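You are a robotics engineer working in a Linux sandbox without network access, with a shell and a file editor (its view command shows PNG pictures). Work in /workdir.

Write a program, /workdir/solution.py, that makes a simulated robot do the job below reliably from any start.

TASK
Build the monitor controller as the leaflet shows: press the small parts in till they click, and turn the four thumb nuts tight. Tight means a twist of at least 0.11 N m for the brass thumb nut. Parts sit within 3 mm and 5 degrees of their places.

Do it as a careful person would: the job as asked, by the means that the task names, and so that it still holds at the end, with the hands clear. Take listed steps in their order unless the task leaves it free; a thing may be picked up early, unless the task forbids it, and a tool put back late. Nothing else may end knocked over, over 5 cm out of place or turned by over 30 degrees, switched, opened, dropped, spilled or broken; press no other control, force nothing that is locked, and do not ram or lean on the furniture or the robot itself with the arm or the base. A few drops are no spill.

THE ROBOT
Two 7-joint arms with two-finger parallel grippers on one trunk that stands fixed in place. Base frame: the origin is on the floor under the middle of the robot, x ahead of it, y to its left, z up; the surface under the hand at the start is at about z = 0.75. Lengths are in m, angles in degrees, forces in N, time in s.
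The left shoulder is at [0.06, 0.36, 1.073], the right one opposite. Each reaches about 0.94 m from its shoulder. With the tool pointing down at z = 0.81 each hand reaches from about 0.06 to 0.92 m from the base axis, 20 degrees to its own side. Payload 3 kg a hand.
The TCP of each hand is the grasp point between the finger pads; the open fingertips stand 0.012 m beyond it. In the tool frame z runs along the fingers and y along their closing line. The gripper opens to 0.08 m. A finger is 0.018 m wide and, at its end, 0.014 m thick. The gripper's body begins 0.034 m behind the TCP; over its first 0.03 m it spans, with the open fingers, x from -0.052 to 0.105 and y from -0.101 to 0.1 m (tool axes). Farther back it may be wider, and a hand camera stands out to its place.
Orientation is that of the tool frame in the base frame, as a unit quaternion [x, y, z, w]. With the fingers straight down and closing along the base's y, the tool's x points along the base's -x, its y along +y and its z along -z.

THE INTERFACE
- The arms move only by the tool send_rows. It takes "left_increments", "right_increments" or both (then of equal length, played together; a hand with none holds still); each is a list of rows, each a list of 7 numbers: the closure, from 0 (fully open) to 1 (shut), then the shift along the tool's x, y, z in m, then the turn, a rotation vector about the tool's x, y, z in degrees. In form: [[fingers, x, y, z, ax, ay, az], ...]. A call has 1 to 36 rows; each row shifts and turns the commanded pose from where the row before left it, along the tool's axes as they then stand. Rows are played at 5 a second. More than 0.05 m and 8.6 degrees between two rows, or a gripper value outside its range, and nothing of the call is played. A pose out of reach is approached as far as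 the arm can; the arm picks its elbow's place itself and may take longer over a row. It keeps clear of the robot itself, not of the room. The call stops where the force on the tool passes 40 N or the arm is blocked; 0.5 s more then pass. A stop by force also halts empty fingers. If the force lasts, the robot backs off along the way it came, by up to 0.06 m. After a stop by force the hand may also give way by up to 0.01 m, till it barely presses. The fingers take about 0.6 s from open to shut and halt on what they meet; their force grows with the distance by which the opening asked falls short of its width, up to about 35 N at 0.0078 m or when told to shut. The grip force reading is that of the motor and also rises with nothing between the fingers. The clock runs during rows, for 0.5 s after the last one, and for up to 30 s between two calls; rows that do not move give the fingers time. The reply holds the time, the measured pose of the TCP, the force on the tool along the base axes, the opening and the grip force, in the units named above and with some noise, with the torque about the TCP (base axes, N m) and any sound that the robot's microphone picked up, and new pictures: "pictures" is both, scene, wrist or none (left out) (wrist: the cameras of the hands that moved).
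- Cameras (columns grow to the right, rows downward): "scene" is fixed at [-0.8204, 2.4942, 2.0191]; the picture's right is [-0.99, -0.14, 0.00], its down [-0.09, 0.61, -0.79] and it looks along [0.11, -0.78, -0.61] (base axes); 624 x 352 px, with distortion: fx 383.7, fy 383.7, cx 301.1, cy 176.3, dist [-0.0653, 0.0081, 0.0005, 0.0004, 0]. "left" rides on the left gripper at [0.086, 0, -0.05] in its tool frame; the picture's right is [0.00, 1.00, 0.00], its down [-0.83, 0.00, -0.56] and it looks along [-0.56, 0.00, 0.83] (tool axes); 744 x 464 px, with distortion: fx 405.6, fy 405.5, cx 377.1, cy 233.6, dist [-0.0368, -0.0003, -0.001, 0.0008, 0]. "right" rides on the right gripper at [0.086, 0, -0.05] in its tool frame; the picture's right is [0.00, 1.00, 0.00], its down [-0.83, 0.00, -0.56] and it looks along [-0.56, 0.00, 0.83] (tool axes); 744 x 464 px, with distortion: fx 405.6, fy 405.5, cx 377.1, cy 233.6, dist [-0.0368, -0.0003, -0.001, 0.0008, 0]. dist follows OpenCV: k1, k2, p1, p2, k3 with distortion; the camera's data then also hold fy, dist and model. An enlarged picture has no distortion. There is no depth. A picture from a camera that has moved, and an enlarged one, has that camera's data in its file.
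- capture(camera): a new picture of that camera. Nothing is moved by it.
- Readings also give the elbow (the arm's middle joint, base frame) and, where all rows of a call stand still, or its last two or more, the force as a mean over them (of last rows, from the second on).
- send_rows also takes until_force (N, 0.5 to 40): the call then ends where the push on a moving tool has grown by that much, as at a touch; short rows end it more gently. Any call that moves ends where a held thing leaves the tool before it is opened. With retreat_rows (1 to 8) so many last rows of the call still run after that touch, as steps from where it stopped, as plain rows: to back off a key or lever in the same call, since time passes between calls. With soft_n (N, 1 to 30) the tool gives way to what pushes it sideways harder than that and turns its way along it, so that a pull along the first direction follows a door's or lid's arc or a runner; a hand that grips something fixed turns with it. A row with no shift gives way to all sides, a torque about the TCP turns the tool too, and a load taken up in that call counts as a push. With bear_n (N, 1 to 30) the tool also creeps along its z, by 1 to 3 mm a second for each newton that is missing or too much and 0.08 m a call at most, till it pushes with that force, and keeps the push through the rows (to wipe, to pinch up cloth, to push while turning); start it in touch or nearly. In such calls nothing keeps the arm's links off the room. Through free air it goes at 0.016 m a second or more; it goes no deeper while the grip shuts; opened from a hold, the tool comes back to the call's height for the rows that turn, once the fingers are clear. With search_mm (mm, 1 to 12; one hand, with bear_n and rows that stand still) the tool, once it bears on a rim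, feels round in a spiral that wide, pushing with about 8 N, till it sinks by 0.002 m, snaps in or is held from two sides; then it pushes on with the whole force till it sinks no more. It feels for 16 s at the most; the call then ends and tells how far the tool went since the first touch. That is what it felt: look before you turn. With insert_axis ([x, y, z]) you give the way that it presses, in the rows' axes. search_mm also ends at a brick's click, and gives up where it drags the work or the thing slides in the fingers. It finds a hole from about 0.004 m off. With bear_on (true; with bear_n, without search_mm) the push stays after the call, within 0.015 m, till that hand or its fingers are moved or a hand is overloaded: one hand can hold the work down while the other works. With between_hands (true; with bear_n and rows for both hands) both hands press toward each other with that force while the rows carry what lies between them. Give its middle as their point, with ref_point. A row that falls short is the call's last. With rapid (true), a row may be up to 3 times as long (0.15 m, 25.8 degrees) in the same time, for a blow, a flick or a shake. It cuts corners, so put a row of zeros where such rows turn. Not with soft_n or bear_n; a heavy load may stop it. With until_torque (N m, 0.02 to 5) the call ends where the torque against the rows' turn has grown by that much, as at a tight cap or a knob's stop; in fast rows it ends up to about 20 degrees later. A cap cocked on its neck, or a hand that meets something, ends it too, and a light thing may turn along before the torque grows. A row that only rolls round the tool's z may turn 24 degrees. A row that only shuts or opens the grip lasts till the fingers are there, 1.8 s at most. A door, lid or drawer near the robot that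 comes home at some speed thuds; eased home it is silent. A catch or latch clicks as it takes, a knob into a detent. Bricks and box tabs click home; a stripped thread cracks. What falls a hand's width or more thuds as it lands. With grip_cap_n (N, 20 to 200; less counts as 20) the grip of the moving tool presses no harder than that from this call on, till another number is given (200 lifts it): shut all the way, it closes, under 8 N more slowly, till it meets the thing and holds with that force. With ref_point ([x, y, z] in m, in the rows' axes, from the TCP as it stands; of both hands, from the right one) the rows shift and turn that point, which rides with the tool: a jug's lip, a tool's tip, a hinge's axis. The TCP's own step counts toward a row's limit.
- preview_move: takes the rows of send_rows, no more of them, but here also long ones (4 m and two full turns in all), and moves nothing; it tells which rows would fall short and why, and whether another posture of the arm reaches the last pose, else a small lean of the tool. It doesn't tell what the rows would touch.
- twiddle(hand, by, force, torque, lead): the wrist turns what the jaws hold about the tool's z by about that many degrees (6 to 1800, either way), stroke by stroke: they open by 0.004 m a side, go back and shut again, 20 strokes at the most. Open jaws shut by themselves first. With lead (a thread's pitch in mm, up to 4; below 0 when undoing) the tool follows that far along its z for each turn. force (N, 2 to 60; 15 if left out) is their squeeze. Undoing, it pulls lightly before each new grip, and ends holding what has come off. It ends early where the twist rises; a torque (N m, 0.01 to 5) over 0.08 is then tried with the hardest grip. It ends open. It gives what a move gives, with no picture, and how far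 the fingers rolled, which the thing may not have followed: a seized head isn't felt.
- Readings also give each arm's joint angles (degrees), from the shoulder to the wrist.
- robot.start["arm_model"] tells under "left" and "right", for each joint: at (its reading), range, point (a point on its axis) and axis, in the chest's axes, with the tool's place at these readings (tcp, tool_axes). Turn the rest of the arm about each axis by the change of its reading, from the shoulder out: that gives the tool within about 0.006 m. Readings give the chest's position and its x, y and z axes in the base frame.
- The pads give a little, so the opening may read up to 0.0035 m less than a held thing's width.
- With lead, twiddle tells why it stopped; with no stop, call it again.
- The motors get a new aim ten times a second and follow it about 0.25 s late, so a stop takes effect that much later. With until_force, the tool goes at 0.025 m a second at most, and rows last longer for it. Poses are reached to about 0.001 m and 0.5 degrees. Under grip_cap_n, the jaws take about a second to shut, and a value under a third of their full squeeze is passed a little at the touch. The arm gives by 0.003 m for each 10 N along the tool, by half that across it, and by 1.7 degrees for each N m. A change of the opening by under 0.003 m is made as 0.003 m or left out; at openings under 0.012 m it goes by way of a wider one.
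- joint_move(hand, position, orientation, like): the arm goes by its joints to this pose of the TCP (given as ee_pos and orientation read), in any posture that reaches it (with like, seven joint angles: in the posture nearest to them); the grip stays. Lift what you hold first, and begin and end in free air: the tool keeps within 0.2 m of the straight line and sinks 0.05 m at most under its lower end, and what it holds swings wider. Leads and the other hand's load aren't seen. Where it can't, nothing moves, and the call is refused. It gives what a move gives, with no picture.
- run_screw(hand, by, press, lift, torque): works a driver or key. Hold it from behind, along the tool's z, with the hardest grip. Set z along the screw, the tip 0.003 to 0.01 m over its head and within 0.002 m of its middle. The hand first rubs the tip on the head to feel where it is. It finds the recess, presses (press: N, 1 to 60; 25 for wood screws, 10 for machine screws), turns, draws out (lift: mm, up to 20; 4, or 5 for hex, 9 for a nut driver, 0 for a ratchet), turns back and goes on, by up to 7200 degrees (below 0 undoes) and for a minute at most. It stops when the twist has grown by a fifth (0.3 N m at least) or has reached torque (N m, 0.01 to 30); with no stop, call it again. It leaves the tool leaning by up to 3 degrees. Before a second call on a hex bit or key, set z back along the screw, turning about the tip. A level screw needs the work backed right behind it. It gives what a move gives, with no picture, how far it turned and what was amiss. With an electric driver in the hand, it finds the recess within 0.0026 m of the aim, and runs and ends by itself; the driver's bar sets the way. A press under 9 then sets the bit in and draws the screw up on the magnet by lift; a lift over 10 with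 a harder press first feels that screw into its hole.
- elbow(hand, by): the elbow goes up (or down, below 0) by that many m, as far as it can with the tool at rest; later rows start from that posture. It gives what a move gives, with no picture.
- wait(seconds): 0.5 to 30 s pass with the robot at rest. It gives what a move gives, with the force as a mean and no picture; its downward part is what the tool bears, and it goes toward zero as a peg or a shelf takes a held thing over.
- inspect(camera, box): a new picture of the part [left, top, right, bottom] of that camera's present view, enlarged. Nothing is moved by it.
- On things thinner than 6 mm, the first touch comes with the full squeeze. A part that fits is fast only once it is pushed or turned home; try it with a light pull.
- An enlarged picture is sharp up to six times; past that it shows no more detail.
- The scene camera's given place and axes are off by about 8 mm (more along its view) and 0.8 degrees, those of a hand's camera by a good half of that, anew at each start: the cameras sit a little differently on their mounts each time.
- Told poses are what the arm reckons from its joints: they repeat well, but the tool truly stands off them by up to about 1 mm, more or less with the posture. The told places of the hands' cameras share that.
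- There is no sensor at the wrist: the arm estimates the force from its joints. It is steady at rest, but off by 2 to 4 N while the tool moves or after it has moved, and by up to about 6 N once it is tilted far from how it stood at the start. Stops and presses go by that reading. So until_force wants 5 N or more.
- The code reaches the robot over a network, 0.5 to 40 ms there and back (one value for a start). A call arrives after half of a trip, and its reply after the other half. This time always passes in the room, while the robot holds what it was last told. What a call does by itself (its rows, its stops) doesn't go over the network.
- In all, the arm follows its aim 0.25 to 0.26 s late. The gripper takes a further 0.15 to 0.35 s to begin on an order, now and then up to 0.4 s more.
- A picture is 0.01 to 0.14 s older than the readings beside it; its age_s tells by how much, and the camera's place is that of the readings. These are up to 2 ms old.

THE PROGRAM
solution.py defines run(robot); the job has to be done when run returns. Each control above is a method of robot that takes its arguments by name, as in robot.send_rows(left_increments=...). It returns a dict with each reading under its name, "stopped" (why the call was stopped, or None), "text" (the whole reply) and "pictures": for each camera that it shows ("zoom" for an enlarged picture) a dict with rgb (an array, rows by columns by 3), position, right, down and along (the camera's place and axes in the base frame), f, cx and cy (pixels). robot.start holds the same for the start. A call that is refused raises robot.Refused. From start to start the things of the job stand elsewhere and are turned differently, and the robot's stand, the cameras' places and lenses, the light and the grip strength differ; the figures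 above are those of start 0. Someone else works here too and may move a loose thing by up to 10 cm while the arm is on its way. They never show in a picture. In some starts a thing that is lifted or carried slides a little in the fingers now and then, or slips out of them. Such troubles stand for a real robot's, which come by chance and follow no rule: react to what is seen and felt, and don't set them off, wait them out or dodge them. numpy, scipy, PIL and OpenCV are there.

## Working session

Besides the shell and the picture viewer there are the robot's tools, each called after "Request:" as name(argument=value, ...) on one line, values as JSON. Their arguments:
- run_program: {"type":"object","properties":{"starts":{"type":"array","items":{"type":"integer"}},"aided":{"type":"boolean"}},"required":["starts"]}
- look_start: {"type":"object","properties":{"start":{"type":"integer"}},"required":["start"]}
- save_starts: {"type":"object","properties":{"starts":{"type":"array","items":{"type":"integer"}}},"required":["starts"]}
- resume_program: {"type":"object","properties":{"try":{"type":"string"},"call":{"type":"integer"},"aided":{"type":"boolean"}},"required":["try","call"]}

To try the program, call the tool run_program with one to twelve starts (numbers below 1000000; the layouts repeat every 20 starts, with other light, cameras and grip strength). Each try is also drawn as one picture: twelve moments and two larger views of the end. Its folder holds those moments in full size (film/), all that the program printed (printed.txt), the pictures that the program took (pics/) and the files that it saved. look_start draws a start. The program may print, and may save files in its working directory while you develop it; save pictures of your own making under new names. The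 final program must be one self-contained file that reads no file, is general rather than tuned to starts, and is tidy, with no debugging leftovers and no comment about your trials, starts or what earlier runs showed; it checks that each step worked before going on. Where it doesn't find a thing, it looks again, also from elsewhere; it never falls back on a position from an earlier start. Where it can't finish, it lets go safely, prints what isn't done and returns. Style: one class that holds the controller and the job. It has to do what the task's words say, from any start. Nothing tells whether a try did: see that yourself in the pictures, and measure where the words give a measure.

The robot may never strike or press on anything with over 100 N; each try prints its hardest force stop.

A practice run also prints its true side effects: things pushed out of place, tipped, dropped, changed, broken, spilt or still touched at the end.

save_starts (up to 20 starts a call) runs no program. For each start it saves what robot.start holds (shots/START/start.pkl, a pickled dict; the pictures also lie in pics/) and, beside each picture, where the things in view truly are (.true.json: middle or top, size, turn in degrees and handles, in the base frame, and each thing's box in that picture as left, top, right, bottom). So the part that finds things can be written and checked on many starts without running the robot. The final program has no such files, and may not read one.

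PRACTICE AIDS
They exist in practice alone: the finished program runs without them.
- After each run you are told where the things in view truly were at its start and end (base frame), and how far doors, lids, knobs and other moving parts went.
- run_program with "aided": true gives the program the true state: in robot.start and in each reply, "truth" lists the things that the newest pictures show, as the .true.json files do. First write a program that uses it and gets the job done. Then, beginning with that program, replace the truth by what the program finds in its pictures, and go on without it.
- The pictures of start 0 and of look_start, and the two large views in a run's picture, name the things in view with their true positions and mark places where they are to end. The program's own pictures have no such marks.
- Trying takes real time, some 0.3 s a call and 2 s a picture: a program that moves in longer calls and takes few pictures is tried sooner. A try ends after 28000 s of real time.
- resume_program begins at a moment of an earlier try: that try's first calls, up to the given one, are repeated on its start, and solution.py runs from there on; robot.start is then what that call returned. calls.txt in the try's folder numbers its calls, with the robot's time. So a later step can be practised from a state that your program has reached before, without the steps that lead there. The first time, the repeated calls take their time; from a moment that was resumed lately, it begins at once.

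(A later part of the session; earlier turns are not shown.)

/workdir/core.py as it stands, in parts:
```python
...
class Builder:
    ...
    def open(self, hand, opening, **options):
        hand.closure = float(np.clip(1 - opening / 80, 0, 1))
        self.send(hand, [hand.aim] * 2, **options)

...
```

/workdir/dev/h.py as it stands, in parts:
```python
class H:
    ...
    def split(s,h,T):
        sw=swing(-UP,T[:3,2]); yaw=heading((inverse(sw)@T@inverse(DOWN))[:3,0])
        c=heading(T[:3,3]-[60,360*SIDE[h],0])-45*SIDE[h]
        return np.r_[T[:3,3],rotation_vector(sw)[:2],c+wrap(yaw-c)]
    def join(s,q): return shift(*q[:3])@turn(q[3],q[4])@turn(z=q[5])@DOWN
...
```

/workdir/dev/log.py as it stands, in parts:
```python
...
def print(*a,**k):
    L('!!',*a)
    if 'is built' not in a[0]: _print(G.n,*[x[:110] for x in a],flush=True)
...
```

```bash
cd /workdir && cat src/25_search.py src/30_hand.py
```

```text
def agreement(views, form, pose):
    """How well a shape explains the views, from 0 to 1: by its outline, its inner edges and its paints."""
    sums = np.zeros((2, 3))
    for view in views:
        eye = view.eye[:3, 3]
        size = norm(apply(pose, form.middle) - eye) / view.focal
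        found = trace(view, form, pose, max(0.4, 2 * size))
        met = found[:, 7] / (1 + (found[:, 6] / (0.3 + size / 2)) ** 2)
        inner = hides(form, pose, eye, 2 * (found[:, :3] + 2 * found[:, 3:6]) - eye)
        points = apply(pose, form.skin.point)
        used = np.flatnonzero((unit(eye - points) * (form.skin.normal @ pose[:3, :3].T)).sum(1) > 0.25)
        used = used[in_sight(view, form, pose, points[used])]
        paints = sample(view, project(view, points)[:, None])[used, 0, 3 + form.skin.paint[used]]
        sums += np.transpose([(share.sum(), len(share)) for share in (met[~inner], met[inner], np.clip(paints, 0, 1))])
    return sums[0] / (sums[1] + 4)


def rating(views, name, pose):
    """The agreement as one number, a little higher for the side that is usually up.

    A white spacer on the white table is known by its bore rather than by its outline.
    """
    ups = (pose @ np.array(TWINS[name]))[:, 2, :3] @ USUAL_UP.get(name, UP)
    weights = np.array([[0.55, 0.2, 0.25], [0.3, 0.5, 0.2]][:1 + (name == "spacer")])
    return (weights @ agreement(views, FORMS[name], pose)).max() + 0.03 * (ups.max() > 0.9)


def glance(views, form, poses, reach):
    """A quick, rough score for many poses of a shape."""
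    edge, skin = form.edge, form.skin
    on_edge = np.random.default_rng(0).permutation(len(edge.point))[:260]
    on_skin = np.random.default_rng(0).permutation(len(skin.point))[:120]
    out = unit(edge.left + edge.right)[on_edge] * reach
    points = np.vstack([edge.point[on_edge] - out, edge.point[on_edge] + out, skin.point[on_skin]])
    channels = 3 + np.r_[edge.paint[on_edge], edge.paint[on_edge], skin.paint[on_skin]]
    normals = np.vstack([edge.left[on_edge], edge.right[on_edge], skin.normal[on_skin]])
    offsets = (normals * np.vstack([edge.point[on_edge], edge.point[on_edge], skin.point[on_skin]])).sum(1)
    sums = np.zeros((4, len(poses)))
    for view in views:
        local = np.float32(inverse(view.eye) @ poses)
        level = int(np.clip(np.log2(reach * view.focal / np.median(norm(local[:, :3, 3]))) - 0.3, 0, 4))
        image = view.levels[level]
        x, y, z = (local[:, :3, :3] @ np.float32(points.T) + local[:, :3, 3:]).transpose(1, 0, 2)
        column, row = (np.clip((across / np.maximum(z, 1) * view.focal + middle) / 2 ** level + 0.5, 0, count - 1)
                       .astype(int) for across, middle, count in zip((x, y), view.centre, image.shape[1::-1]))
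        inside, outside, paint = np.split(image[row, column, channels], [len(out), 2 * len(out)], axis=1)
        facing = -(local[:, :3, :3] * local[:, :3, 3:]).sum(1) @ normals.T > offsets
        left, right, front = np.split(facing, [len(out), 2 * len(out)], axis=1)
        free = np.split(image[row, column, -1], [len(out), 2 * len(out)], axis=1)
        rim, front = (left != right) * free[0] * free[1], front * free[2]
        sums += [(rim * np.clip(inside - outside, -1, 1)).sum(1), rim.sum(1),
                 (front * np.clip(paint, 0, 1)).sum(1), front.sum(1)]
    return sums[0] / (sums[1] + 10) + 0.4 * sums[2] / (sums[3] + 10)


def mismatch(name, poses, pose):
    """About how far the surface of a part at each of some poses lies from where it is at one pose."""
    form, twins = FORMS[name], pose @ np.array(TWINS[name])
    traces = np.einsum("nij,tij->nt", poses[:, :3, :3], twins[:, :3, :3]).max(1)
    offsets = (poses - pose)[:, :3] @ np.r_[form.middle, 1]
    return norm(offsets) + np.sqrt(np.maximum(3 - traces, 0)) * norm(form.size) / 3


def distinct(name, poses, apart, count):
    """The first of these poses that lie so far apart."""
    chosen = []
    while len(poses) and len(chosen) < count:
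        chosen.append(poses[0])
        poses = poses[mismatch(name, poses, poses[0]) > apart]
    return np.array(chosen)


@cache
def attitudes(name, level):
    """Ways that a part may lie, on one of its sides or anyhow. Large parts lie about level."""
    large = name in LARGE
    ups = [UP] if large else [up for up in product((0, 1, -1), repeat=3) if 0 < norm(up) <= (1 if level else 2)]
    ways = [turn(z=yaw) @ (turn(x=180) if tuple(up) == (0, 0, -1) else swing(up, UP))
            for up in ups for yaw in range(0, 360, 6 if large else 15)]
    return distinct(name, np.array(ways) @ shift(*-FORMS[name].middle), 1, len(ways))


def climb(views, form, poses, start, freedom):
    """Improves rough poses by trial, within the freedom of three shifts and three turns; the best come first."""
    rng = np.random.default_rng(0)
    for spread in np.geomspace(start, 0.6, 6):
        steps = rng.normal(size=(len(poses), 12, 6)) * spread * 0.6 * freedom
        steps[:, 0] = 0
        turns = Rotation.from_rotvec(steps[..., 3:].reshape(-1, 3) * 2 / norm(form.size)).as_matrix()
        trials = np.tile(poses[:, None], (1, 12, 1, 1))
        trials[..., :3, :3] = turns.reshape(-1, 12, 3, 3) @ trials[..., :3, :3]
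        trials[..., :3, 3] += steps[..., :3] + (poses[:, None, :3, :3] - trials[..., :3, :3]) @ form.middle
        scores = glance(views, form, trials.reshape(-1, 4, 4), max(spread, 1.2)).reshape(-1, 12)
        poses = trials[np.arange(len(poses)), scores.argmax(1)][np.argsort(-scores.max(1))]
    return poses


def grounded(form, poses, ground):
    """The same poses, raised or lowered till they touch a level."""
    poses = np.array(poses)
    poses[..., 2, 3] = ground - (poses[..., 2, :3] @ form.corners.T).min(-1)
    return poses


def search(views, name, point, doubt, ground):
    """The best rating and pose of a part whose upper side is within doubt of a point."""
    form, rough = FORMS[name], HEAT_SINK_HULL if name == "heat sink" else FORMS[name]
    start, found = max(doubt / 4, 2), []
    for level in (True, False):
        ways = attitudes(name, level)
        poses = np.tile(ways, (max(int(12 * doubt * (1 if level else 3)) // len(ways), 1) + 1, 1, 1))
        upward = np.maximum(poses[:, 2, :3] @ rough.skin.normal.T, 0) * (rough.skin.paint == rough.paint) + 1e-6
        anchors = upward @ rough.skin.point / upward.sum(1, keepdims=True)
        strays = np.random.default_rng(0).uniform(-1, 1, (len(poses), 3)) * [doubt, doubt, min(doubt, 6)]
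        strays[:len(ways)] = 0
        poses[:, :3, 3] = point + strays - np.einsum("nij,nj->ni", poses[:, :3, :3], anchors)
        poses = grounded(form, poses, ground) if level else poses
        poses = distinct(name, poses[np.argsort(-glance(views, rough, poses, 1.3 * start))], start, 24)
        poses = distinct(name, climb(views, rough, poses, start, [1, 1, 0, 0, 0, 1] if level else 1), 3, 5)
        spread = [6, 6, 0.2, 0.7, 0.7, 20] if level else [6, 6, 6, 20, 20, 20]
        if rough is not form:
            hull = fit(views, rough, poses[0], spread, 2) @ shift(*form.middle)
            poses = distinct(name, hull @ CUBE_WAYS @ shift(*-form.middle), 3, 12)
            poses = grounded(form, poses, ground) if level else poses
        for pose in poses:
            pose = fit(views, form, fit(views, rough, pose, spread, 2), spread, 0.9)
            found.append((rating(views, name, pose) + 0.03 * level, pose))
    return best_of(found)


def best_of(found):
    return max(found, key=lambda one: one[0])


def polish(views, name, pose, spread, axes=np.eye(4), restarts=10):
    """Fits a part from a pose and from some around it; gives the best rating and pose."""
    form, rng = FORMS[name], np.random.default_rng(0)
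    middle = placed(axes, apply(pose, form.middle))
    found = []
    for restart in range(restarts + 1):
        stray = rng.normal(size=6) * spread * (restart > 0)
        start = middle @ shift(*stray[:3]) @ turn(*stray[3:]) @ inverse(middle) @ pose
        fitted = fit(views, form, start, spread, 1 if restart else max(spread[:3]) + 0.5, axes)
        found.append((rating(views, name, fitted) - 0.04 * (restart > 0), fitted))
    return best_of(found)


def best_views(views, point, count=4):
    """The nearest of the views that show a point."""
    shown = [view for view in views if sample(view, project(view, [[point]]), 3)[0, 0, -1] > 0.8]
    return sorted(shown, key=lambda view: norm(view.eye[:3, 3] - point) / view.focal)[:count]


def sweep(views, grid, height):
    """The mean of the views on a level grid of points, with how many of them see each point."""
    points = np.dstack([grid, np.full(grid.shape[:2], height)])
    total = 0
    for view in views:
        shown = sample(view, project(view, points), 1)
        total = total + np.dstack([shown[..., :-1] * shown[..., -1:], shown[..., -1]])
    return total[..., 3:-1] / np.maximum(total[..., -1:], 1e-3), total[..., -1]


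def sightings(views, names, low, high, cell=2.0):
    """For each kind of part, the points within a box where its paint stands out, the clearest first.

    Wide patches of warm colour are cloth or floor. The clear cover shows as a darker patch of the mat.
    """
    grid = np.dstack(np.meshgrid(*(np.arange(a, b, cell) for a, b in zip(low[:2], high[:2]))))
    heights = np.arange(low[2], high[2], 3.5)
    maps = {name: [] for name in names}
    for height in heights:
        paints, seen = sweep(views, grid, height)
        trust = np.clip(seen / 2, 0, 1)
        dark, shares = paints[..., -1], dict(zip(PAINTS, np.clip(paints, 0, 1).transpose(2, 0, 1)))

        def blur(share, width, weight=trust):
            return (cv2.GaussianBlur(share * weight, (0, 0), width / cell)
                    / (cv2.GaussianBlur(weight, (0, 0), width / cell) + 1e-3))

        warm = blur(np.max([shares[paint] for paint in ("brass", "orange", "yellow")], axis=0), 20)
        for name in names:
            share, width = shares[PAINTS[FORMS[name].paint]], np.sqrt(np.prod(np.sort(FORMS[name].size)[1:])) / 4
            contrast = blur(share, width) - blur(share, 2.5 * width)
            if name == "spacer":
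                contrast = np.maximum(contrast, 0.5 * (blur(dark, 1) - blur(dark, 3)) * blur(share, 4) ** 2)
            if name == "cover":
                blue = trust * shares["mat"]
                contrast = (blur(dark, width, blue) - blur(dark, 2.5 * width, blue)) * blur(shares["mat"], width)
            maps[name].append((contrast - 2 * np.maximum(warm - 0.2, 0)) * trust)
    found = {}
    for name, stack in maps.items():
        stack = np.array(stack)
        best = stack.max(0)
        rows, columns = np.nonzero((best >= cv2.dilate(best, np.ones((7, 7)))) & (best > 0.08))
        order = np.argsort(-best[rows, columns])
        found[name] = np.c_[grid[rows, columns], heights[stack.argmax(0)[rows, columns]], best[rows, columns]][order]
    return found


def find_mat(views):
    """The pose of the mat, or None if no blue patch has its size."""
    grid = np.dstack(np.meshgrid(np.arange(150, 1150, 5), np.arange(-750, 750, 5)))
    paints, seen = sweep(views, grid, MAT)
    blue = np.uint8((paints[..., PAINTS.index("mat")] > 0.5) & (seen > 0.5))
    count, labels, sizes, _ = cv2.connectedComponentsWithStats(cv2.morphologyEx(blue, cv2.MORPH_OPEN, None))
    if count < 2:
        return None
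    middle, size, angle = cv2.minAreaRect(np.float32(grid[labels == 1 + sizes[1:, -1].argmax()]))
    if abs(np.sort(size) - MAT_FORM.size[:2]).max() > 35:
        return None
    pose = shift(*middle, MAT) @ turn(z=wrap(angle + 90 * (size[0] > size[1]), 180))
    return fit(views, MAT_FORM, pose, [20, 20, 0.1, 0.02, 0.02, 3], reach=25)


def rough_mount(views, mount):
    """The place of a camera at which the edges of the open fingers best part dark from light."""
    edge = FINGER_EDGES.edge
    across = unit(np.cross(mount[:3, 3] - edge.point, edge.along))
    across *= np.sign((across * (edge.left + edge.right)).sum(1, keepdims=True))
    strays = np.array(list(product(range(-16, 17), range(-11, 12), range(-19, 20))))
    sides = [project(Record(**{**vars(views[0]), "eye": mount}), (edge.point + step * across)[::3] - strays[:, None])
             for step in (-0.9, 0.9)]
    inside, outside = (np.array([sample(view, pixels, 1)[..., -2] for view in views]) for pixels in sides)
    contrast = np.clip(inside - outside, 0, 3) + inside / 2
    return shift(*strays[contrast.mean((0, 2)).argmax()]) @ mount


def calibrate(views, mount, mat):
    """Where a camera truly sits on its hand, from the edges of the open fingers and of the mat."""
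    stiffness = np.diag(1 / np.r_[5, 5, 5, np.radians([0.6, 0.6, 0.6]), 30, 30, 1, np.radians([0.05, 0.05, 3])] ** 2)
    mount, moved = rough_mount(views, mount), np.zeros(12)
    for reach in (12, 10, 8, 6, 4, 3, 2, 1.5, 1, 0.7, 0.5, 0.5):
        matrix, pull = stiffness.copy(), -stiffness @ moved
        for view in views:
            for form, pose, span in ((FINGER_EDGES, view.tool, min(reach, 2)), (MAT_FORM, mat, 2 * reach + 1)):
                hand = view.hand if form is MAT_FORM else (form, pose)
                found = trace(Record(**{**vars(view), "eye": view.tool @ mount, "hand": hand}), form, pose, span)
                points, across = apply(inverse(view.tool), found[:, :3]), found[:, 3:6] @ view.tool[:3, :3]
                of_mat = np.c_[found[:, 3:6], np.cross(found[:, :3] - mat[:3, 3], found[:, 3:6])] * (form is MAT_FORM)
                levers = np.c_[-across, -np.cross(points - mount[:3, 3], across), of_mat]
                weighted = levers.T * trusts(found, span) / (1 + reach / 0.6) ** 2
                matrix += weighted @ levers
                pull += weighted @ found[:, 6]
        step = np.linalg.solve(matrix, pull)
        moved += step
        mount = placed(turn(*np.degrees(step[3:6])) @ mount, mount[:3, 3] + step[:3])
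        mat = placed(turn(*np.degrees(step[9:])) @ mat, mat[:3, 3] + step[6:9])
    return mount, mat


# The hand: its shape, its reach and the ways in which it can hold each part.

def finger_solids(opening):
    return [piece for sign in (1, -1) for piece in (
        block("black", (18, 14), (-6, TIP), (0, sign * (opening / 2 + 7))),
        block("white", (22, 10), (-34, -6), (0, sign * (opening / 2 + 26)), (21, 8.5), (0, sign * (opening / 2 + 11.3))))]


@cache
def finger_form(opening):
    return shape(8, *finger_solids(opening))


@cache
def hand_form(opening):
    return shape(5, *finger_solids(opening), block("white", (44, 204), (-100, -34)),
                 block("black", (26, 36), (-88, -52), (-39, 0)), block("black", (84, 28), (-88, -55), (64, 0)),
                 rod("white", 116, (-240, -100), sides=8))


def finger_edges(sign):
    """The two edges of a fully open finger that its camera sees best."""
    x, y = np.array([1, 0, 0]), np.array([0, sign, 0])
    pad = block("black", (2, 2), (0, 2), (0, sign * 45))
    pad.edges = [(8.75 * x + 49.45 * y - 5 * UP, 8.75 * x + 49.15 * y + 7 * UP, x, unit(y - x), False),
                 (7.4 * x + 42.55 * y + 11 * UP, 7.4 * x + 47.55 * y + 11 * UP, x, UP, False)]
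    return pad


FINGER_EDGES = shape(0.5, finger_edges(1), finger_edges(-1), sheer=5)
PAD_POINTS = np.array([(sign * x, 0, z) for sign in (1, -1) for x in range(3, 9) for z in (*range(-5, 2), *range(6, 12))])


def shoulder(sign):
    return np.array([60, 360 * sign, 1073])


def roll(sign, tools):
    """About how far the last joint is from the middle of its range, and that middle as a heading."""
    out = tools[..., :3, 3] - shoulder(sign)
    middle = np.degrees(np.arctan2(out[..., 1], out[..., 0])) - 45 * sign
    yaw = np.degrees(np.arctan2(-tools[..., 1, 0] - tools[..., 0, 1], tools[..., 1, 1] - tools[..., 0, 0]))
    return wrap(yaw - middle), middle


def posture(sign, tools):
    """With the elbow up: the wrist's distance from the shoulder, and its bend along and across the arm."""
    out, along = tools[..., :3, 3] - shoulder(sign), tools[..., :3, 2]
    wrist = out - 207 * along - 88 * unit(out - along * (out * along).sum(-1, keepdims=True))
    reach, level = norm(wrist), unit(wrist * [1, 1, 0])
    forearm = np.arcsin(wrist[..., 2] / reach) - np.arccos(np.minimum((reach + 47600 / reach) / 785.6, 1))
    bend = 78 + np.degrees(forearm - np.arctan2((along * level).sum(-1), -along[..., 2]))
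    return reach, bend, np.degrees(np.arcsin((along * np.cross(UP, level)).sum(-1)))


def strain(sign, tools):
    """How awkward poses are for an arm; infinite where it may not reach them.

    A straight wrist can't lean sideways: the elbow would swing out instead.
    """
    along, rolled = tools[..., :3, 2], roll(sign, tools)[0]
    reach, bend, across = posture(sign, tools)
    rolled = np.maximum(abs(rolled), abs(rolled + 65 * np.arctan2(across, np.maximum(bend, 0) + 10)))
    straight = np.minimum(abs(across), 36) - bend
    lean = np.degrees(np.arccos(np.clip(-along[..., 2], -1, 1)))
    apart = norm(tools[..., :2, 3] - 150 * along[..., :2] - parking(-sign)[:2, 3])
    cost = ((lean / 40) ** 2 + (rolled / 150) ** 2 + (rolled / 140) ** 8 + np.maximum(reach - 620, 0) ** 2 / 4000
            + np.maximum(straight + 5, 0) ** 2 / 150 + np.maximum(330 - apart, 0) / 60)
    return np.where((reach < 702) & (reach > 230) & (rolled < 158) & (straight < 15) & (bend < 140) & (lean < 95)
                    & (apart > 250), cost, np.inf)


def splayed(sign, tool, elbow):
    """Whether an elbow has drifted outward and can be raised again without straightening the wrist."""
    _, bend, across = posture(sign, tool)
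    outward = unit(np.cross(UP, tool[:3, 3] - 207 * tool[:3, 2] - shoulder(sign))) * sign
    return (elbow - shoulder(sign)) @ outward > 35 and (abs(across) < 4 or bend > 20)


def crowding(room):
    """The cost of passing something with so little room."""
    return 0.35 * max(3 - room, 0) ** 2 if room > 0.3 else np.inf


def parking(sign):
    return shift(560, 400 * sign, 1000) @ DOWN


def path(hand, goal, stride):
    """Poses along a straight line, turning the way that keeps the last joint within its range."""
    (first, first_middle), (last, last_middle) = roll(hand.sign, hand.aim), roll(hand.sign, goal)
    wrist = hand.sign * (hand.joints[6] + 45)
    first, last = first_middle + wrist + wrap(first - wrist), last_middle + last
    if abs(wrap(last - first)) < 5:
        last = first + wrap(last - first)
    ends = [np.r_[pose[:3, 3], rotation_vector(swing(-UP, pose[:3, 2]))[:2], yaw]
            for pose, yaw in ((hand.aim, first), (goal, last))]
    change = ends[1] - ends[0]
    count = int(max(norm(change[:3]) / stride, norm(change[3:]) / 7)) + 1
    return [shift(*at[:3]) @ turn(*at[3:5]) @ turn(z=at[5]) @ DOWN for at in np.linspace(*ends, count + 1)[1:]]


def hold(spots, yaws=(0,), leans=(0,), rolls=(0,), low=None, squeeze=200):
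    """From above: spots (x, z) for the fingertips, closing directions, and leans along and across
    the pads. For handing the part over: the height up to which the fingers may cover it."""
    return Record(spots=list(spots), yaws=yaws, leans=leans, rolls=rolls, low=low, squeeze=squeeze)


HOLDS = {
    "base": hold([(-63, 30), (63, 30)], squeeze=20),
    "board": hold([*product((0, -8, 8, -18, 18, -30, 30), (-4.5, -3.5, -2.6)), (-26, 6.2)], (0, 180), squeeze=20),
    "heat sink": hold([(0, 7.5), (0, 11.5)], (0, 90), leans=(0, -12, 12), low=6),
    "red module": hold([(0, 14.5)], (0, 180), low=13),
    "blue module": hold([(0, 14.5)], (0, 180), low=13),
    "fuse": hold(product((0, -5.5, 5.5), [11.8]), low=10.3),
    "jumper": hold([(0, 17.5)], low=14.5),
    "spacer": hold([(0, 16), (0, 20)], leans=(0, -15, 15, -30, 30), low=14, squeeze=25),
    "cover": hold(product((0, -8, 8), (-2.5, -0.2)), rolls=range(-16, 17, 4), squeeze=20),
    "nut": hold([(0, 5.6)], low=4.2, squeeze=20),
}


def make_grasp(name, pose, askew=0, cost=0):
    """A tool pose in the frame of a part, centred on what lies between the fingers.

    The hand comes askew by an angle, and the part lines up with it as the fingers shut.
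    """
    form = HEAT_SINK_HULL if name == "heat sink" else FORMS[name]
    points = apply(inverse(pose), np.vstack([form.frame, form.skin.point]))
    held = points[(abs(points[:, 0]) < 9) & (points[:, 2] < TIP), 1]
    low, high = (held.min(), held.max()) if len(held) else (0, 0)
    touch = min((distance(form, inverse(pose), PAD_POINTS + [0, y, 0]) < 0).sum() for y in (low + 1, high - 1))
    pose = pose @ shift(y=(low + high) / 2)
    return Record(pose=pose, approach=pose @ shift(z=TIP - 4) @ turn(x=askew) @ shift(z=4 - TIP), width=high - low,
                  opening=round(max(high - low + 6 + abs(askew) / 6, 13)), touch=touch,
                  cost=cost + 40 / (touch + 4) + abs(askew) / 12)


@cache
def top_grasps(name):
    way, half_width = HOLDS[name], FORMS[name].size[1] / 2
    return [make_grasp(name, shift(x, np.sign(rolled) * half_width, z) @ turn(z=yaw) @ turn(x=rolled) @ DOWN
                       @ turn(y=lean) @ shift(z=-TIP), cost=abs(lean) / 8 + abs(rolled) / 2 + abs(x) / 30)
            for (x, z), yaw, lean, rolled in product(way.spots, way.yaws, way.leans, way.rolls)]


@cache
def low_grasps(name):
    """Grasps from the side or from below that leave the top of a part free."""
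    low = HOLDS[name].low
    if low is None:
        return []
    yaws = [0] if name in ROUND else range(0, 360, 90)
    poses = [shift(z=low - 9) @ turn(z=yaw) @ DOWN @ turn(y=-90) @ shift(z=depth - TIP)
             for yaw, depth in product(yaws, (3.5, 2, 0.5))]
    grasps = [make_grasp(name, pose) for pose in poses + [turn(z=yaw) @ shift(z=low - TIP) for yaw in (0, 90)]]
    return [grasp for grasp in grasps if grasp.touch > 3]


@cache
def any_grasps(name):
    """All grasps that are good enough to move a part to a better place."""
    if HOLDS[name].low is None:
        return top_grasps(name)
    ways = (DOWN, turn(x=90) @ DOWN, turn(z=90) @ DOWN)[:2 if name in ROUND else 3]
    poses = [shift(*FORMS[name].middle) @ way @ turn(y=lean) @ turn(z=flip) @ shift(offset, 0, depth - TIP)
             for way, lean, flip, offset, depth in product(
                 ways, range(0, 360, 15), (0, 180), (0, -5.5, 5.5, -10, 10, -13, 13), (3.5, 2, 0.5, -1.5, -4))]
    poses = [pose for pose in poses if make_grasp(name, pose).touch > 7]
    return [make_grasp(name, pose, askew) for pose in poses for askew in (0, -12, 12)]
```

```bash
cd /workdir && cat dev/log.py && cat tmp/off.py && cat res.py
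```

```text
import time as _time, base64 as _b64
G=Record(n=0,t=0,truth=[],pic=0,t0=_time.time(),b=None,depth=0,skip=0)
KEYS={'base':'base','board':'green con','heat sink':'sink','red module':'red f','blue module':'blue a','fuse':'fuse','jumper':'jumper','spacer':'spacer','cover':'cover','nut':'nut'}
class Proxy:
    def __init__(s,r): s._r=r; s.start=r.start; s.Refused=r.Refused
    def __getattr__(s,k):
        f=getattr(s._r,k)
        def g(**a):
            G.n+=1; r=f(**a); G.t=r.get('t',G.t)
            if r.get('truth'): G.truth=r['truth']
            if k=='inspect': return r
            G.last=r
            if r.get('heard'): L('heard',r['heard'])
            if r['stopped'] and "row's line" not in r['stopped']: L('STOP',k,r['stopped'])
            if k=='twiddle':
                h=a['hand']; L('twiddle',np.array(r[h+'_ee_pos'])*1000,[l for l in r['text'].split('\n') if 'rolled' in l or 'strokes' in l],r[h+'_wrist_torque'])
            for h in ('left','right'):
                if (h+'_increments' in a or a.get('hand')==h) and not -0.42<r[h+'_elbow'][1]<0.55: L('ELBOW OUT',h,r[h+'_elbow'])
            return r
        return g
def L(*a):
    line=' '.join(str(np.round(x,2).tolist() if isinstance(x,(np.ndarray,float,np.floating)) else x) for x in (f'{G.n:4d}',*a))
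    open('log.txt','a').write(line+'\n')
    if a[0]=='END built': _print(line)
_print=print
def print(*a,**k):
    L('!!',*a)
    if 'is built' not in a[0]: _print(G.n,*[x[:110] for x in a],flush=True)
def pz(T): return f"({T[0,3]:.1f},{T[1,3]:.1f},{T[2,3]:.1f} y{heading(T[:3,0]):.1f} t{between(T[:3,2],UP):.1f})"
def tz(T): return f"({T[0,3]:.0f},{T[1,3]:.0f},{T[2,3]:.0f} y{wrap(sum(roll(1,T))):.0f} lean{between(T[:3,2],-UP):.0f})"
def vs_truth(name,pose):
    m=apply(pose,FORMS[name].middle); c=[(norm(m-np.array(t['centre'])*1000),t) for t in G.truth if KEYS[name] in t['name']]
    if not c: return ''
    e,t=min(c,key=lambda x:x[0]); return f"truth{(np.array(t['centre'])*1000-m).round(1).tolist()} y{t['yaw']} t{t['tilt']}"
def overlay(views,items,tag):
    ims=[]
    for v in views[:4]:
        im=np.clip(v.rgb[...,::-1]*1.2,0,255).astype(np.uint8).copy()
        for F,Q in items:
            f=trace(v,F,Q,max(.4,2*norm(Q[:3,3]-v.eye[:3,3])/v.focal))
            for p,s in zip(project(v,f[:,:3]),f[:,7]): cv2.circle(im,tuple(np.round(p*16).astype(int)),18,(0,int(255*s),int(255*(1-s))),-1,cv2.LINE_AA,4)
        ims.append(cv2.rotate(im,cv2.ROTATE_180))
    cv2.imwrite(f'o{G.n:04d}_{tag.replace(" ","")}.jpg',np.hstack(ims),[cv2.IMWRITE_JPEG_QUALITY,80])
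_polish=polish
def polish(views,name,pose,spread,axes=np.eye(4),restarts=10):
    s,Q=_polish(views,name,pose,spread,axes,restarts)
    if G.stack[-1] not in ('candidates',) and not (G.stack[-1]=='study' and restarts==0):
        mid=FORMS[name].middle; d=(apply(Q,mid)-apply(pose,mid))@axes[:3,:3]; r=rotation_vector(Q@inverse(pose))@axes[:3,:3]
        L(G.stack[-1],name,round(s,2),pz(Q),'moved',d.round(1),r.round(1),vs_truth(name,Q)); overlay(views,[(FORMS[name],Q)],G.stack[-1]+'_'+name)
    return s,Q
G.stack=['']
def wrapm(name,before=None,after=None):
    f=getattr(Builder,name)
    def g(self,*a,**k):
        x=before(self,*a,**k) if before else None
        G.stack.append(name)
        try: r=f(self,*a,**k)
        finally: G.stack.pop()
        if after: after(self,r,x,*a,**k)
        return r
    setattr(Builder,name,g)
def state(b):
    th=lambda t:dict(name=t.name,pose=t.pose,seat=getattr(t,'seat',None))
    return dict(n=G.n,built=[th(t) for t in b.built],loose=[th(t) for t in b.loose],mat=b.mat,leaflet=b.leaflet,surveys=b.surveys,
        hands=[dict(aim=h.aim,mount=h.mount,gain=h.gain,closure=h.closure,lens={k:(v if k!='rgb' else v.shape) for k,v in h.lens.items()}) for h in b.hands])
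def b_install(b,st):
    L('=====',st.name,len(b.built),'sim',G.t,'real',round(_time.time()-G.t0)); keep(f's{len(b.built):02d}_{G.n}',state(b))
wrapm('install',b_install)
def a_stock(b,r,x,views):
    L('stock',round(_time.time()-x),'s',pz(b.base.pose),*[f"{t.name}{apply(t.pose,t.form.middle).round().astype(int).tolist()}" for t in b.loose])
    for v in views: v.screens=[]
    for k in (0,4): overlay(views[k:k+4],[(t.form,t.pose) for t in b.loose+b.built]+b.fixtures[1:],f'stock{k}')
wrapm('take_stock',lambda *a:_time.time(),a_stock)
wrapm('orient',None,lambda b,r,x:L('mat',pz(b.mat),'leaflet',pz(inverse(b.mat)@b.leaflet),[(h.mount[:3,3].round(1).tolist(),h.gain.round(2).tolist()) for h in b.hands]))
for _n in ('candidates','study','sight_load','hand_over','confirm'): wrapm(_n)
wrapm('take',lambda b,t,p:L('take',t.name,p.hand.side,tz(p.tool),'cost',round(p.cost,1),'touch',p.grasp.touch,'room',round(b.room(p.tool,p.grasp,b.obstacles(t)),1)),lambda b,r,x,t,p:L('  held',p.hand.width,'of',round(p.grasp.width,1),'miss',(r@p.grasp.pose)[:3,3].round(1)))
wrapm('sight_work')
def a_feel(b,r,x,hand,goal,*a,**k):
    if r or G.stack[-1] in('insert','press'):
        if G.stack[-1]=='insert' and not r and not a and not k: return
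        L('feel',G.stack[-1],'touch' if r else 'free','left',(hand.tool-goal)[:3,3].round(1),'F',G.last[hand.side+'_contact_force'],'h %.1f'%((inverse(b.base.pose)@hand.load.pose)[2,3]-G.seat[2,3]) if hand.load and G.stack[-1]=='insert' else '')
wrapm('feel',None,a_feel)
def b_insert(b,hand,st): G.seat=st.seat; L('insert',hand.side,'width',hand.width)
wrapm('insert',b_insert,lambda b,r,x,hand,st:L('  in',tz(hand.tool),b.clicked))
wrapm('push',None,lambda b,r,x,hand,f,sway=0:L('push',f,sway,G.last[hand.side+'_contact_force'],tz(hand.tool),'h %.1f'%((inverse(b.base.pose)@hand.load.pose)[2,3]-G.seat[2,3]) if hand.load else ''))
wrapm('tighten')
wrapm('press',lambda *a:L('press'))
wrapm('set_down',None,lambda b,r,x,hand,st:L('set down',tz(hand.tool)))
def run(robot):
    b=G.b=Builder(Proxy(robot)) if not RESUME else resume(robot)
    try: b.build()
    finally: L('END built',len(b.built)-1,'of',len(STAGES),'sim',G.t,'real',round(_time.time()-G.t0))
RESUME=None
def resume(robot):
    S=_pickle.loads(_b64.b64decode(RESUME)); G.n=S['n']; px=Proxy(robot); px.start=dict(robot.start)
    px.start['pictures']={s:{**h['lens'],'rgb':np.zeros(h['lens']['rgb'])} for s,h in zip(('left','right'),S['hands'])}
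    b=Builder(px)
    for h,x in zip(b.hands,S['hands']): h.aim,h.mount,h.gain,h.closure=x['aim'],x['mount'],x['gain'],x['closure']
    mk=lambda t:Record(form=FORMS[t['name']],**t)
    b.built=[mk(t) for t in S['built']]; b.base=b.built[0]; b.loose=[mk(t) for t in S['loose']]; b.mat,b.leaflet,b.surveys=S['mat'],S['leaflet'],S['surveys']
    b.fixtures=[(MAT_FORM,shift(z=-1.5)@b.mat),(LEAFLET_FORM,b.leaflet),*[(f,b.mat) for f in MAT_FITTINGS]]
    return b
import sys,glob,pickle,time; sys.path.insert(0,'/workdir')
from core import *
np.set_printoptions(precision=2,suppress=True)
def pz(T): return f"({T[0,3]:.1f},{T[1,3]:.1f},{T[2,3]:.1f} y{heading(T[:3,0]):.1f} t{between(T[:3,2],UP):.1f})"
def tz(T): return f"({T[0,3]:.0f},{T[1,3]:.0f},{T[2,3]:.0f} y{wrap(sum(roll(1,T))):.0f} lean{between(T[:3,2],-UP):.0f})"
def load(run,k,n=0):
    S=pickle.load(open(sorted(glob.glob(f'/workdir/runs/{run}/s{k:02d}_*.pkl'),key=lambda f:int(f.split('_')[-1][:-4]))[n],'rb'))
    b=Builder(Record(start=pickle.load(open('/workdir/shots/0/start.pkl','rb'))))
    for h,x in zip(b.hands,S['hands']): h.aim,h.mount,h.gain,h.closure=x['aim'],x['mount'],x['gain'],x['closure']
    mk=lambda t:Record(form=FORMS[t['name']],**t)
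    b.built=[mk(t) for t in S['built']]; b.base=b.built[0]; b.loose=[mk(t) for t in S['loose']]; b.mat,b.leaflet,b.surveys=S['mat'],S['leaflet'],S['surveys']
    b.fixtures=[(MAT_FORM,shift(z=-1.5)@b.mat),(LEAFLET_FORM,b.leaflet),*[(f,b.mat) for f in MAT_FITTINGS]]
    return b
# python3 res.py runs/NNN_startX stage_index [extra dev scripts] -> builds solution.py for resume_program
import sys,glob,base64,subprocess,pickle
f=sorted(glob.glob(f'{sys.argv[1]}/s{int(sys.argv[2]):02d}_*.pkl'),key=lambda f:int(f.split('_')[-1][:-4]))[0]
open('/workdir/dev/_res.py','w').write('RESUME='+repr(base64.b64encode(open(f,'rb').read()).decode())+'\n')
subprocess.run(['python3','/workdir/mk.py','dev/log.py','dev/_res.py']+sys.argv[3:]); print('call',f.split('_')[-1][:-4])
```

```bash
cd /workdir && cat > tmp/ins.py <<'E'
import sys,glob,re,collections
out=collections.defaultdict(list)
for f in sorted(sum([glob.glob(f'/workdir/runs/{p}_*/log.txt') for p in sys.argv[2:]],[])):
    name=None;cur=None
    for l in open(f):
        w=l.split()
        if w[1]=='=====': name=' '.join(w[2:w.index('sim')-1]); cur=[f.split('/')[3][2:].replace('_start','/')]; out[name].append(cur)
        if cur is None: continue
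        if w[1]=='feel' and w[2]=='insert' and ' h ' in l: cur.append(('T' if w[3]=='touch' else 'f')+w[-1])
        elif w[1]=='push': cur.append('P'+w[2]+(':'+w[-1] if ' h ' in l else ''))
        elif w[1]=='heard': cur.append('*'+w[2][:5])
        elif w[1]=='press': cur.append('press')
        elif w[1]=='!!': cur.append('!!')
for n in sys.argv[1].split(','):
    print(n); print(' | '.join(' '.join(c) for c in out[n]))
E
python3 tmp/ins.py "fuse,jumper,blue module,red module,heat sink,nut,board,cover" 053 045
```

```text
fuse
5/1 !! | 5/1 !! | 5/1 !! | 5/1 T6.3 *snap P32:-0.7 | 5/2 T4.0 *snap P32:0.4 | 5/4 !! !! !! !! !! !! !! !! !! !! !! !! | 5/5 T4.0 *snap P32:-4.3 | 5/6 T5.3 *snap P32:-1.1 | 5/9 T5.8 *snap P32:0.1 | 3/40 T4.3 *snap P32:-5.0 | 3/41 T6.4 *snap P32:3.5 | 3/42 T5.0 *snap P32:-0.2 | 3/51 T5.4 *snap P32:-4.9 | 3/53 T5.6 *snap P32:-4.8 | 3/54 T6.7 *snap P32:0.9 | 3/55 T5.1 P32:-1.6 press P33 P38 !! | 3/55 !! | 3/55 !! | 3/55 T7.3 P32:0.1 press P33 P38 !! | 3/55 !! | 3/55 !! | 3/55 !! | 3/55 !! | 3/55 f-0.3 P32:-7.7 press P33 P38 !! | 3/55 !! !! | 3/56 T5.0 *snap P32:0.2 | 3/59 T4.4 *snap P32:-2.0
jumper
5/1 *snap f0.5 P32:0.1 | 5/2 T4.0 *snap P32:0.8 | 5/5 f1.1 *snap P32:0.0 | 5/6 T5.5 *snap P32:1.5 | 5/9 *snap T3.9 P32:0.2 | 3/40 f0.6 *snap P32:-0.4 | 3/41 T5.1 *snap P32:1.2 | 3/42 T5.6 *snap P32:2.0 !! | 3/42 !! | 3/42 !! | 3/42 !! | 3/42 !! | 3/42 !! | 3/42 !! | 3/42 !! | 3/42 !! | 3/42 !! !! | 3/51 T1.7 *snap P32:1.2 | 3/53 *snap f-0.2 P32:-0.6 | 3/54 !! | 3/54 T6.1 *snap P32:1.3 | 3/56 T5.2 *snap P32:0.6 | 3/59 T4.7 *snap P32:1.4
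blue module
5/1 T4.9 *snap P32:0.2 | 5/2 !! | 5/2 T4.2 *snap P32:-0.7 | 5/4 f1.6 *snap P32:-2.0 | 5/5 T1.6 *snap P32:-0.8 | 5/6 T5.5 *snap P32:-0.1 | 5/9 T4.3 *snap P32:0.4 | 3/40 T4.3 *snap P32:-0.4 | 3/41 T6.1 *snap P32:0.8 | 3/42 T4.8 *snap P32:-0.2 | 3/51 T5.6 *snap P32:-2.1 | 3/53 T3.9 *snap P32:-0.5 | 3/54 T6.3 *snap P32:1.1 | 3/55 T4.5 *snap P32:-3.5 | 3/56 T5.9 *snap P32:0.1 | 3/59 T4.8 *snap P32:-3.4
red module
5/1 !! | 5/1 T9.1 P32:8.8 *snap P32:2.4 | 5/2 T4.2 *snap P32:-1.1 | 5/4 !! | 5/4 T4.2 *snap P32:-0.4 | 5/5 T4.1 *snap P32:-1.6 | 5/6 T5.3 *snap P32:0.3 | 5/9 T3.4 *snap P32:-0.8 | 3/40 T3.2 *snap P32:-0.7 | 3/41 !! | 3/41 T6.5 *snap P32:0.3 | 3/42 T5.7 *snap P32:0.2 | 3/51 T3.2 *snap P32:-1.7 | 3/53 T3.4 *snap P32:-5.4 | 3/54 T7.3 *snap P32:1.7 | 3/55 T5.8 *snap P32:-3.6 | 3/56 !! | 3/56 T7.6 P32:-4.0 press *snap P33 | 3/59 T5.6 *snap P32:-0.2
heat sink
5/1 !! | 5/1 T2.5 *snap P32:-1.7 | 5/2 T4.9 *snap P32:-0.6 | 5/4 !! | 5/4 f-0.2 *snap P32:-1.6 | 5/5 T1.2 *snap P32:-0.0 | 5/6 T1.5 *snap P32:0.3 | 5/9 T1.5 *snap P32:0.1 | 3/40 T1.4 *snap P32:0.3 | 3/41 T2.7 *snap P32:0.9 | 3/42 T2.4 *snap P32:0.8 | 3/51 T0.9 *snap P32:-0.4 | 3/53 f1.3 *snap P32:-0.3 | 3/54 T2.7 *snap P32:1.1 | 3/55 T1.6 *snap P32:-0.1 | 3/56 T2.4 *snap P32:1.1 | 3/59 T3.0 *snap P32:-3.0
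nut
5/5 T4.1 | 5/5 T3.7 | 5/5 T4.1 | 5/5 T4.4 !! | 5/6 T4.4 | 5/6 T4.4 | 5/6 !! | 5/6 !! | 5/6 T4.5 | 5/6 T2.3 !! | 5/9 T4.3 | 5/9 T4.1 | 5/9 T4.5 | 5/9 T4.5 !! | 3/40 T4.3 | 3/40 T4.2 | 3/40 T4.6 | 3/40 T4.3 !! | 3/41 T5.7 T8.5 T5.5 T8.6 T3.8 | 3/41 T5.0 !! | 3/41 T6.4 T8.8 T4.0 | 3/41 T6.0 T9.3 T6.4 T3.2 !! | 3/41 !! | 3/41 | 3/41 T5.3 T6.8 T6.7 !! !! !! !! !! !! !! !! !! !! !! !! !! !! | 3/51 T5.1 T8.1 T4.0 | 3/51 T4.6 !! | 3/51 | 3/51 T3.0 | 3/51 T2.3 !! | 3/53 T3.9 | 3/53 T4.2 | 3/53 T4.1 | 3/53 T4.2 !! | 3/54 T4.9 | 3/54 T4.8 | 3/54 T4.7 | 3/54 T4.8 !! | 3/56 !! | 3/56 !! | 3/56 !! | 3/56 T3.2 | 3/56 !! | 3/56 T2.4 | 3/56 !! | 3/56 !! | 3/56 !! | 3/56 T2.3 !! | 3/56 !! | 3/56 | 3/56 !! | 3/56 !! | 3/56 !! | 3/56 !! | 3/56 !! | 3/56 !! | 3/56 !! | 3/56 !! | 3/56 !! | 3/56 !! !! | 3/59 T3.9 | 3/59 T3.6 | 3/59 T4.0 | 3/59 !! | 3/59 T3.8 !!
board
5/0 !! | 5/0 !! | 5/0 !! | 5/0 !! | 5/0 !! | 5/0 !! | 5/0 !! | 5/0 !! !! | 5/1 f-0.4 | 5/2 T0.7 | 5/3 !! !! !! !! !! !! !! !! !! !! !! !! | 5/4 !! | 5/4 f-0.1 | 5/5 f-1.0 | 5/6 T0.1 | 5/8 !! | 5/8 !! | 5/8 !! | 5/8 !! | 5/8 !! | 5/8 !! | 5/8 !! | 5/8 !! !! | 5/9 f-0.3 | 3/40 f-1.0 | 3/41 f1.2 | 3/42 T1.1 !! | 3/42 | 3/43 !! | 3/43 !! | 3/43 !! | 3/43 T38.7 T40.5 T39.9 T39.4 T39.3 T39.1 T30.7 P12:10.8 P12:10.8 P12:11.0 !! | 3/43 !! | 3/43 !! | 3/43 T41.0 T21.9 P12:11.8 P12:10.5 P12:10.4 !! | 3/43 !! | 3/43 !! | 3/43 !! !! | 3/51 f0.1 | 3/53 f-0.3 | 3/54 f0.8 | 3/55 f0.2 | 3/56 T1.4 | 3/59 f-0.4
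cover
5/1 !! | 5/1 !! | 5/1 !! | 5/1 !! | 5/1 !! | 5/1 !! | 5/1 !! | 5/1 !! !! | 5/2 !! | 5/2 !! | 5/2 !! | 5/2 !! | 5/2 !! | 5/2 !! | 5/2 !! | 5/2 !! !! | 5/5 f-0.8 | 5/6 f-0.5 | 5/9 f-0.1 | 3/40 f-1.0 !! | 3/40 | 3/41 f0.5 | 3/51 T0.8 | 3/53 T-0.7 | 3/54 f-0.1 | 3/56 T10.6 f-0.4 | 3/59 f-0.6
```

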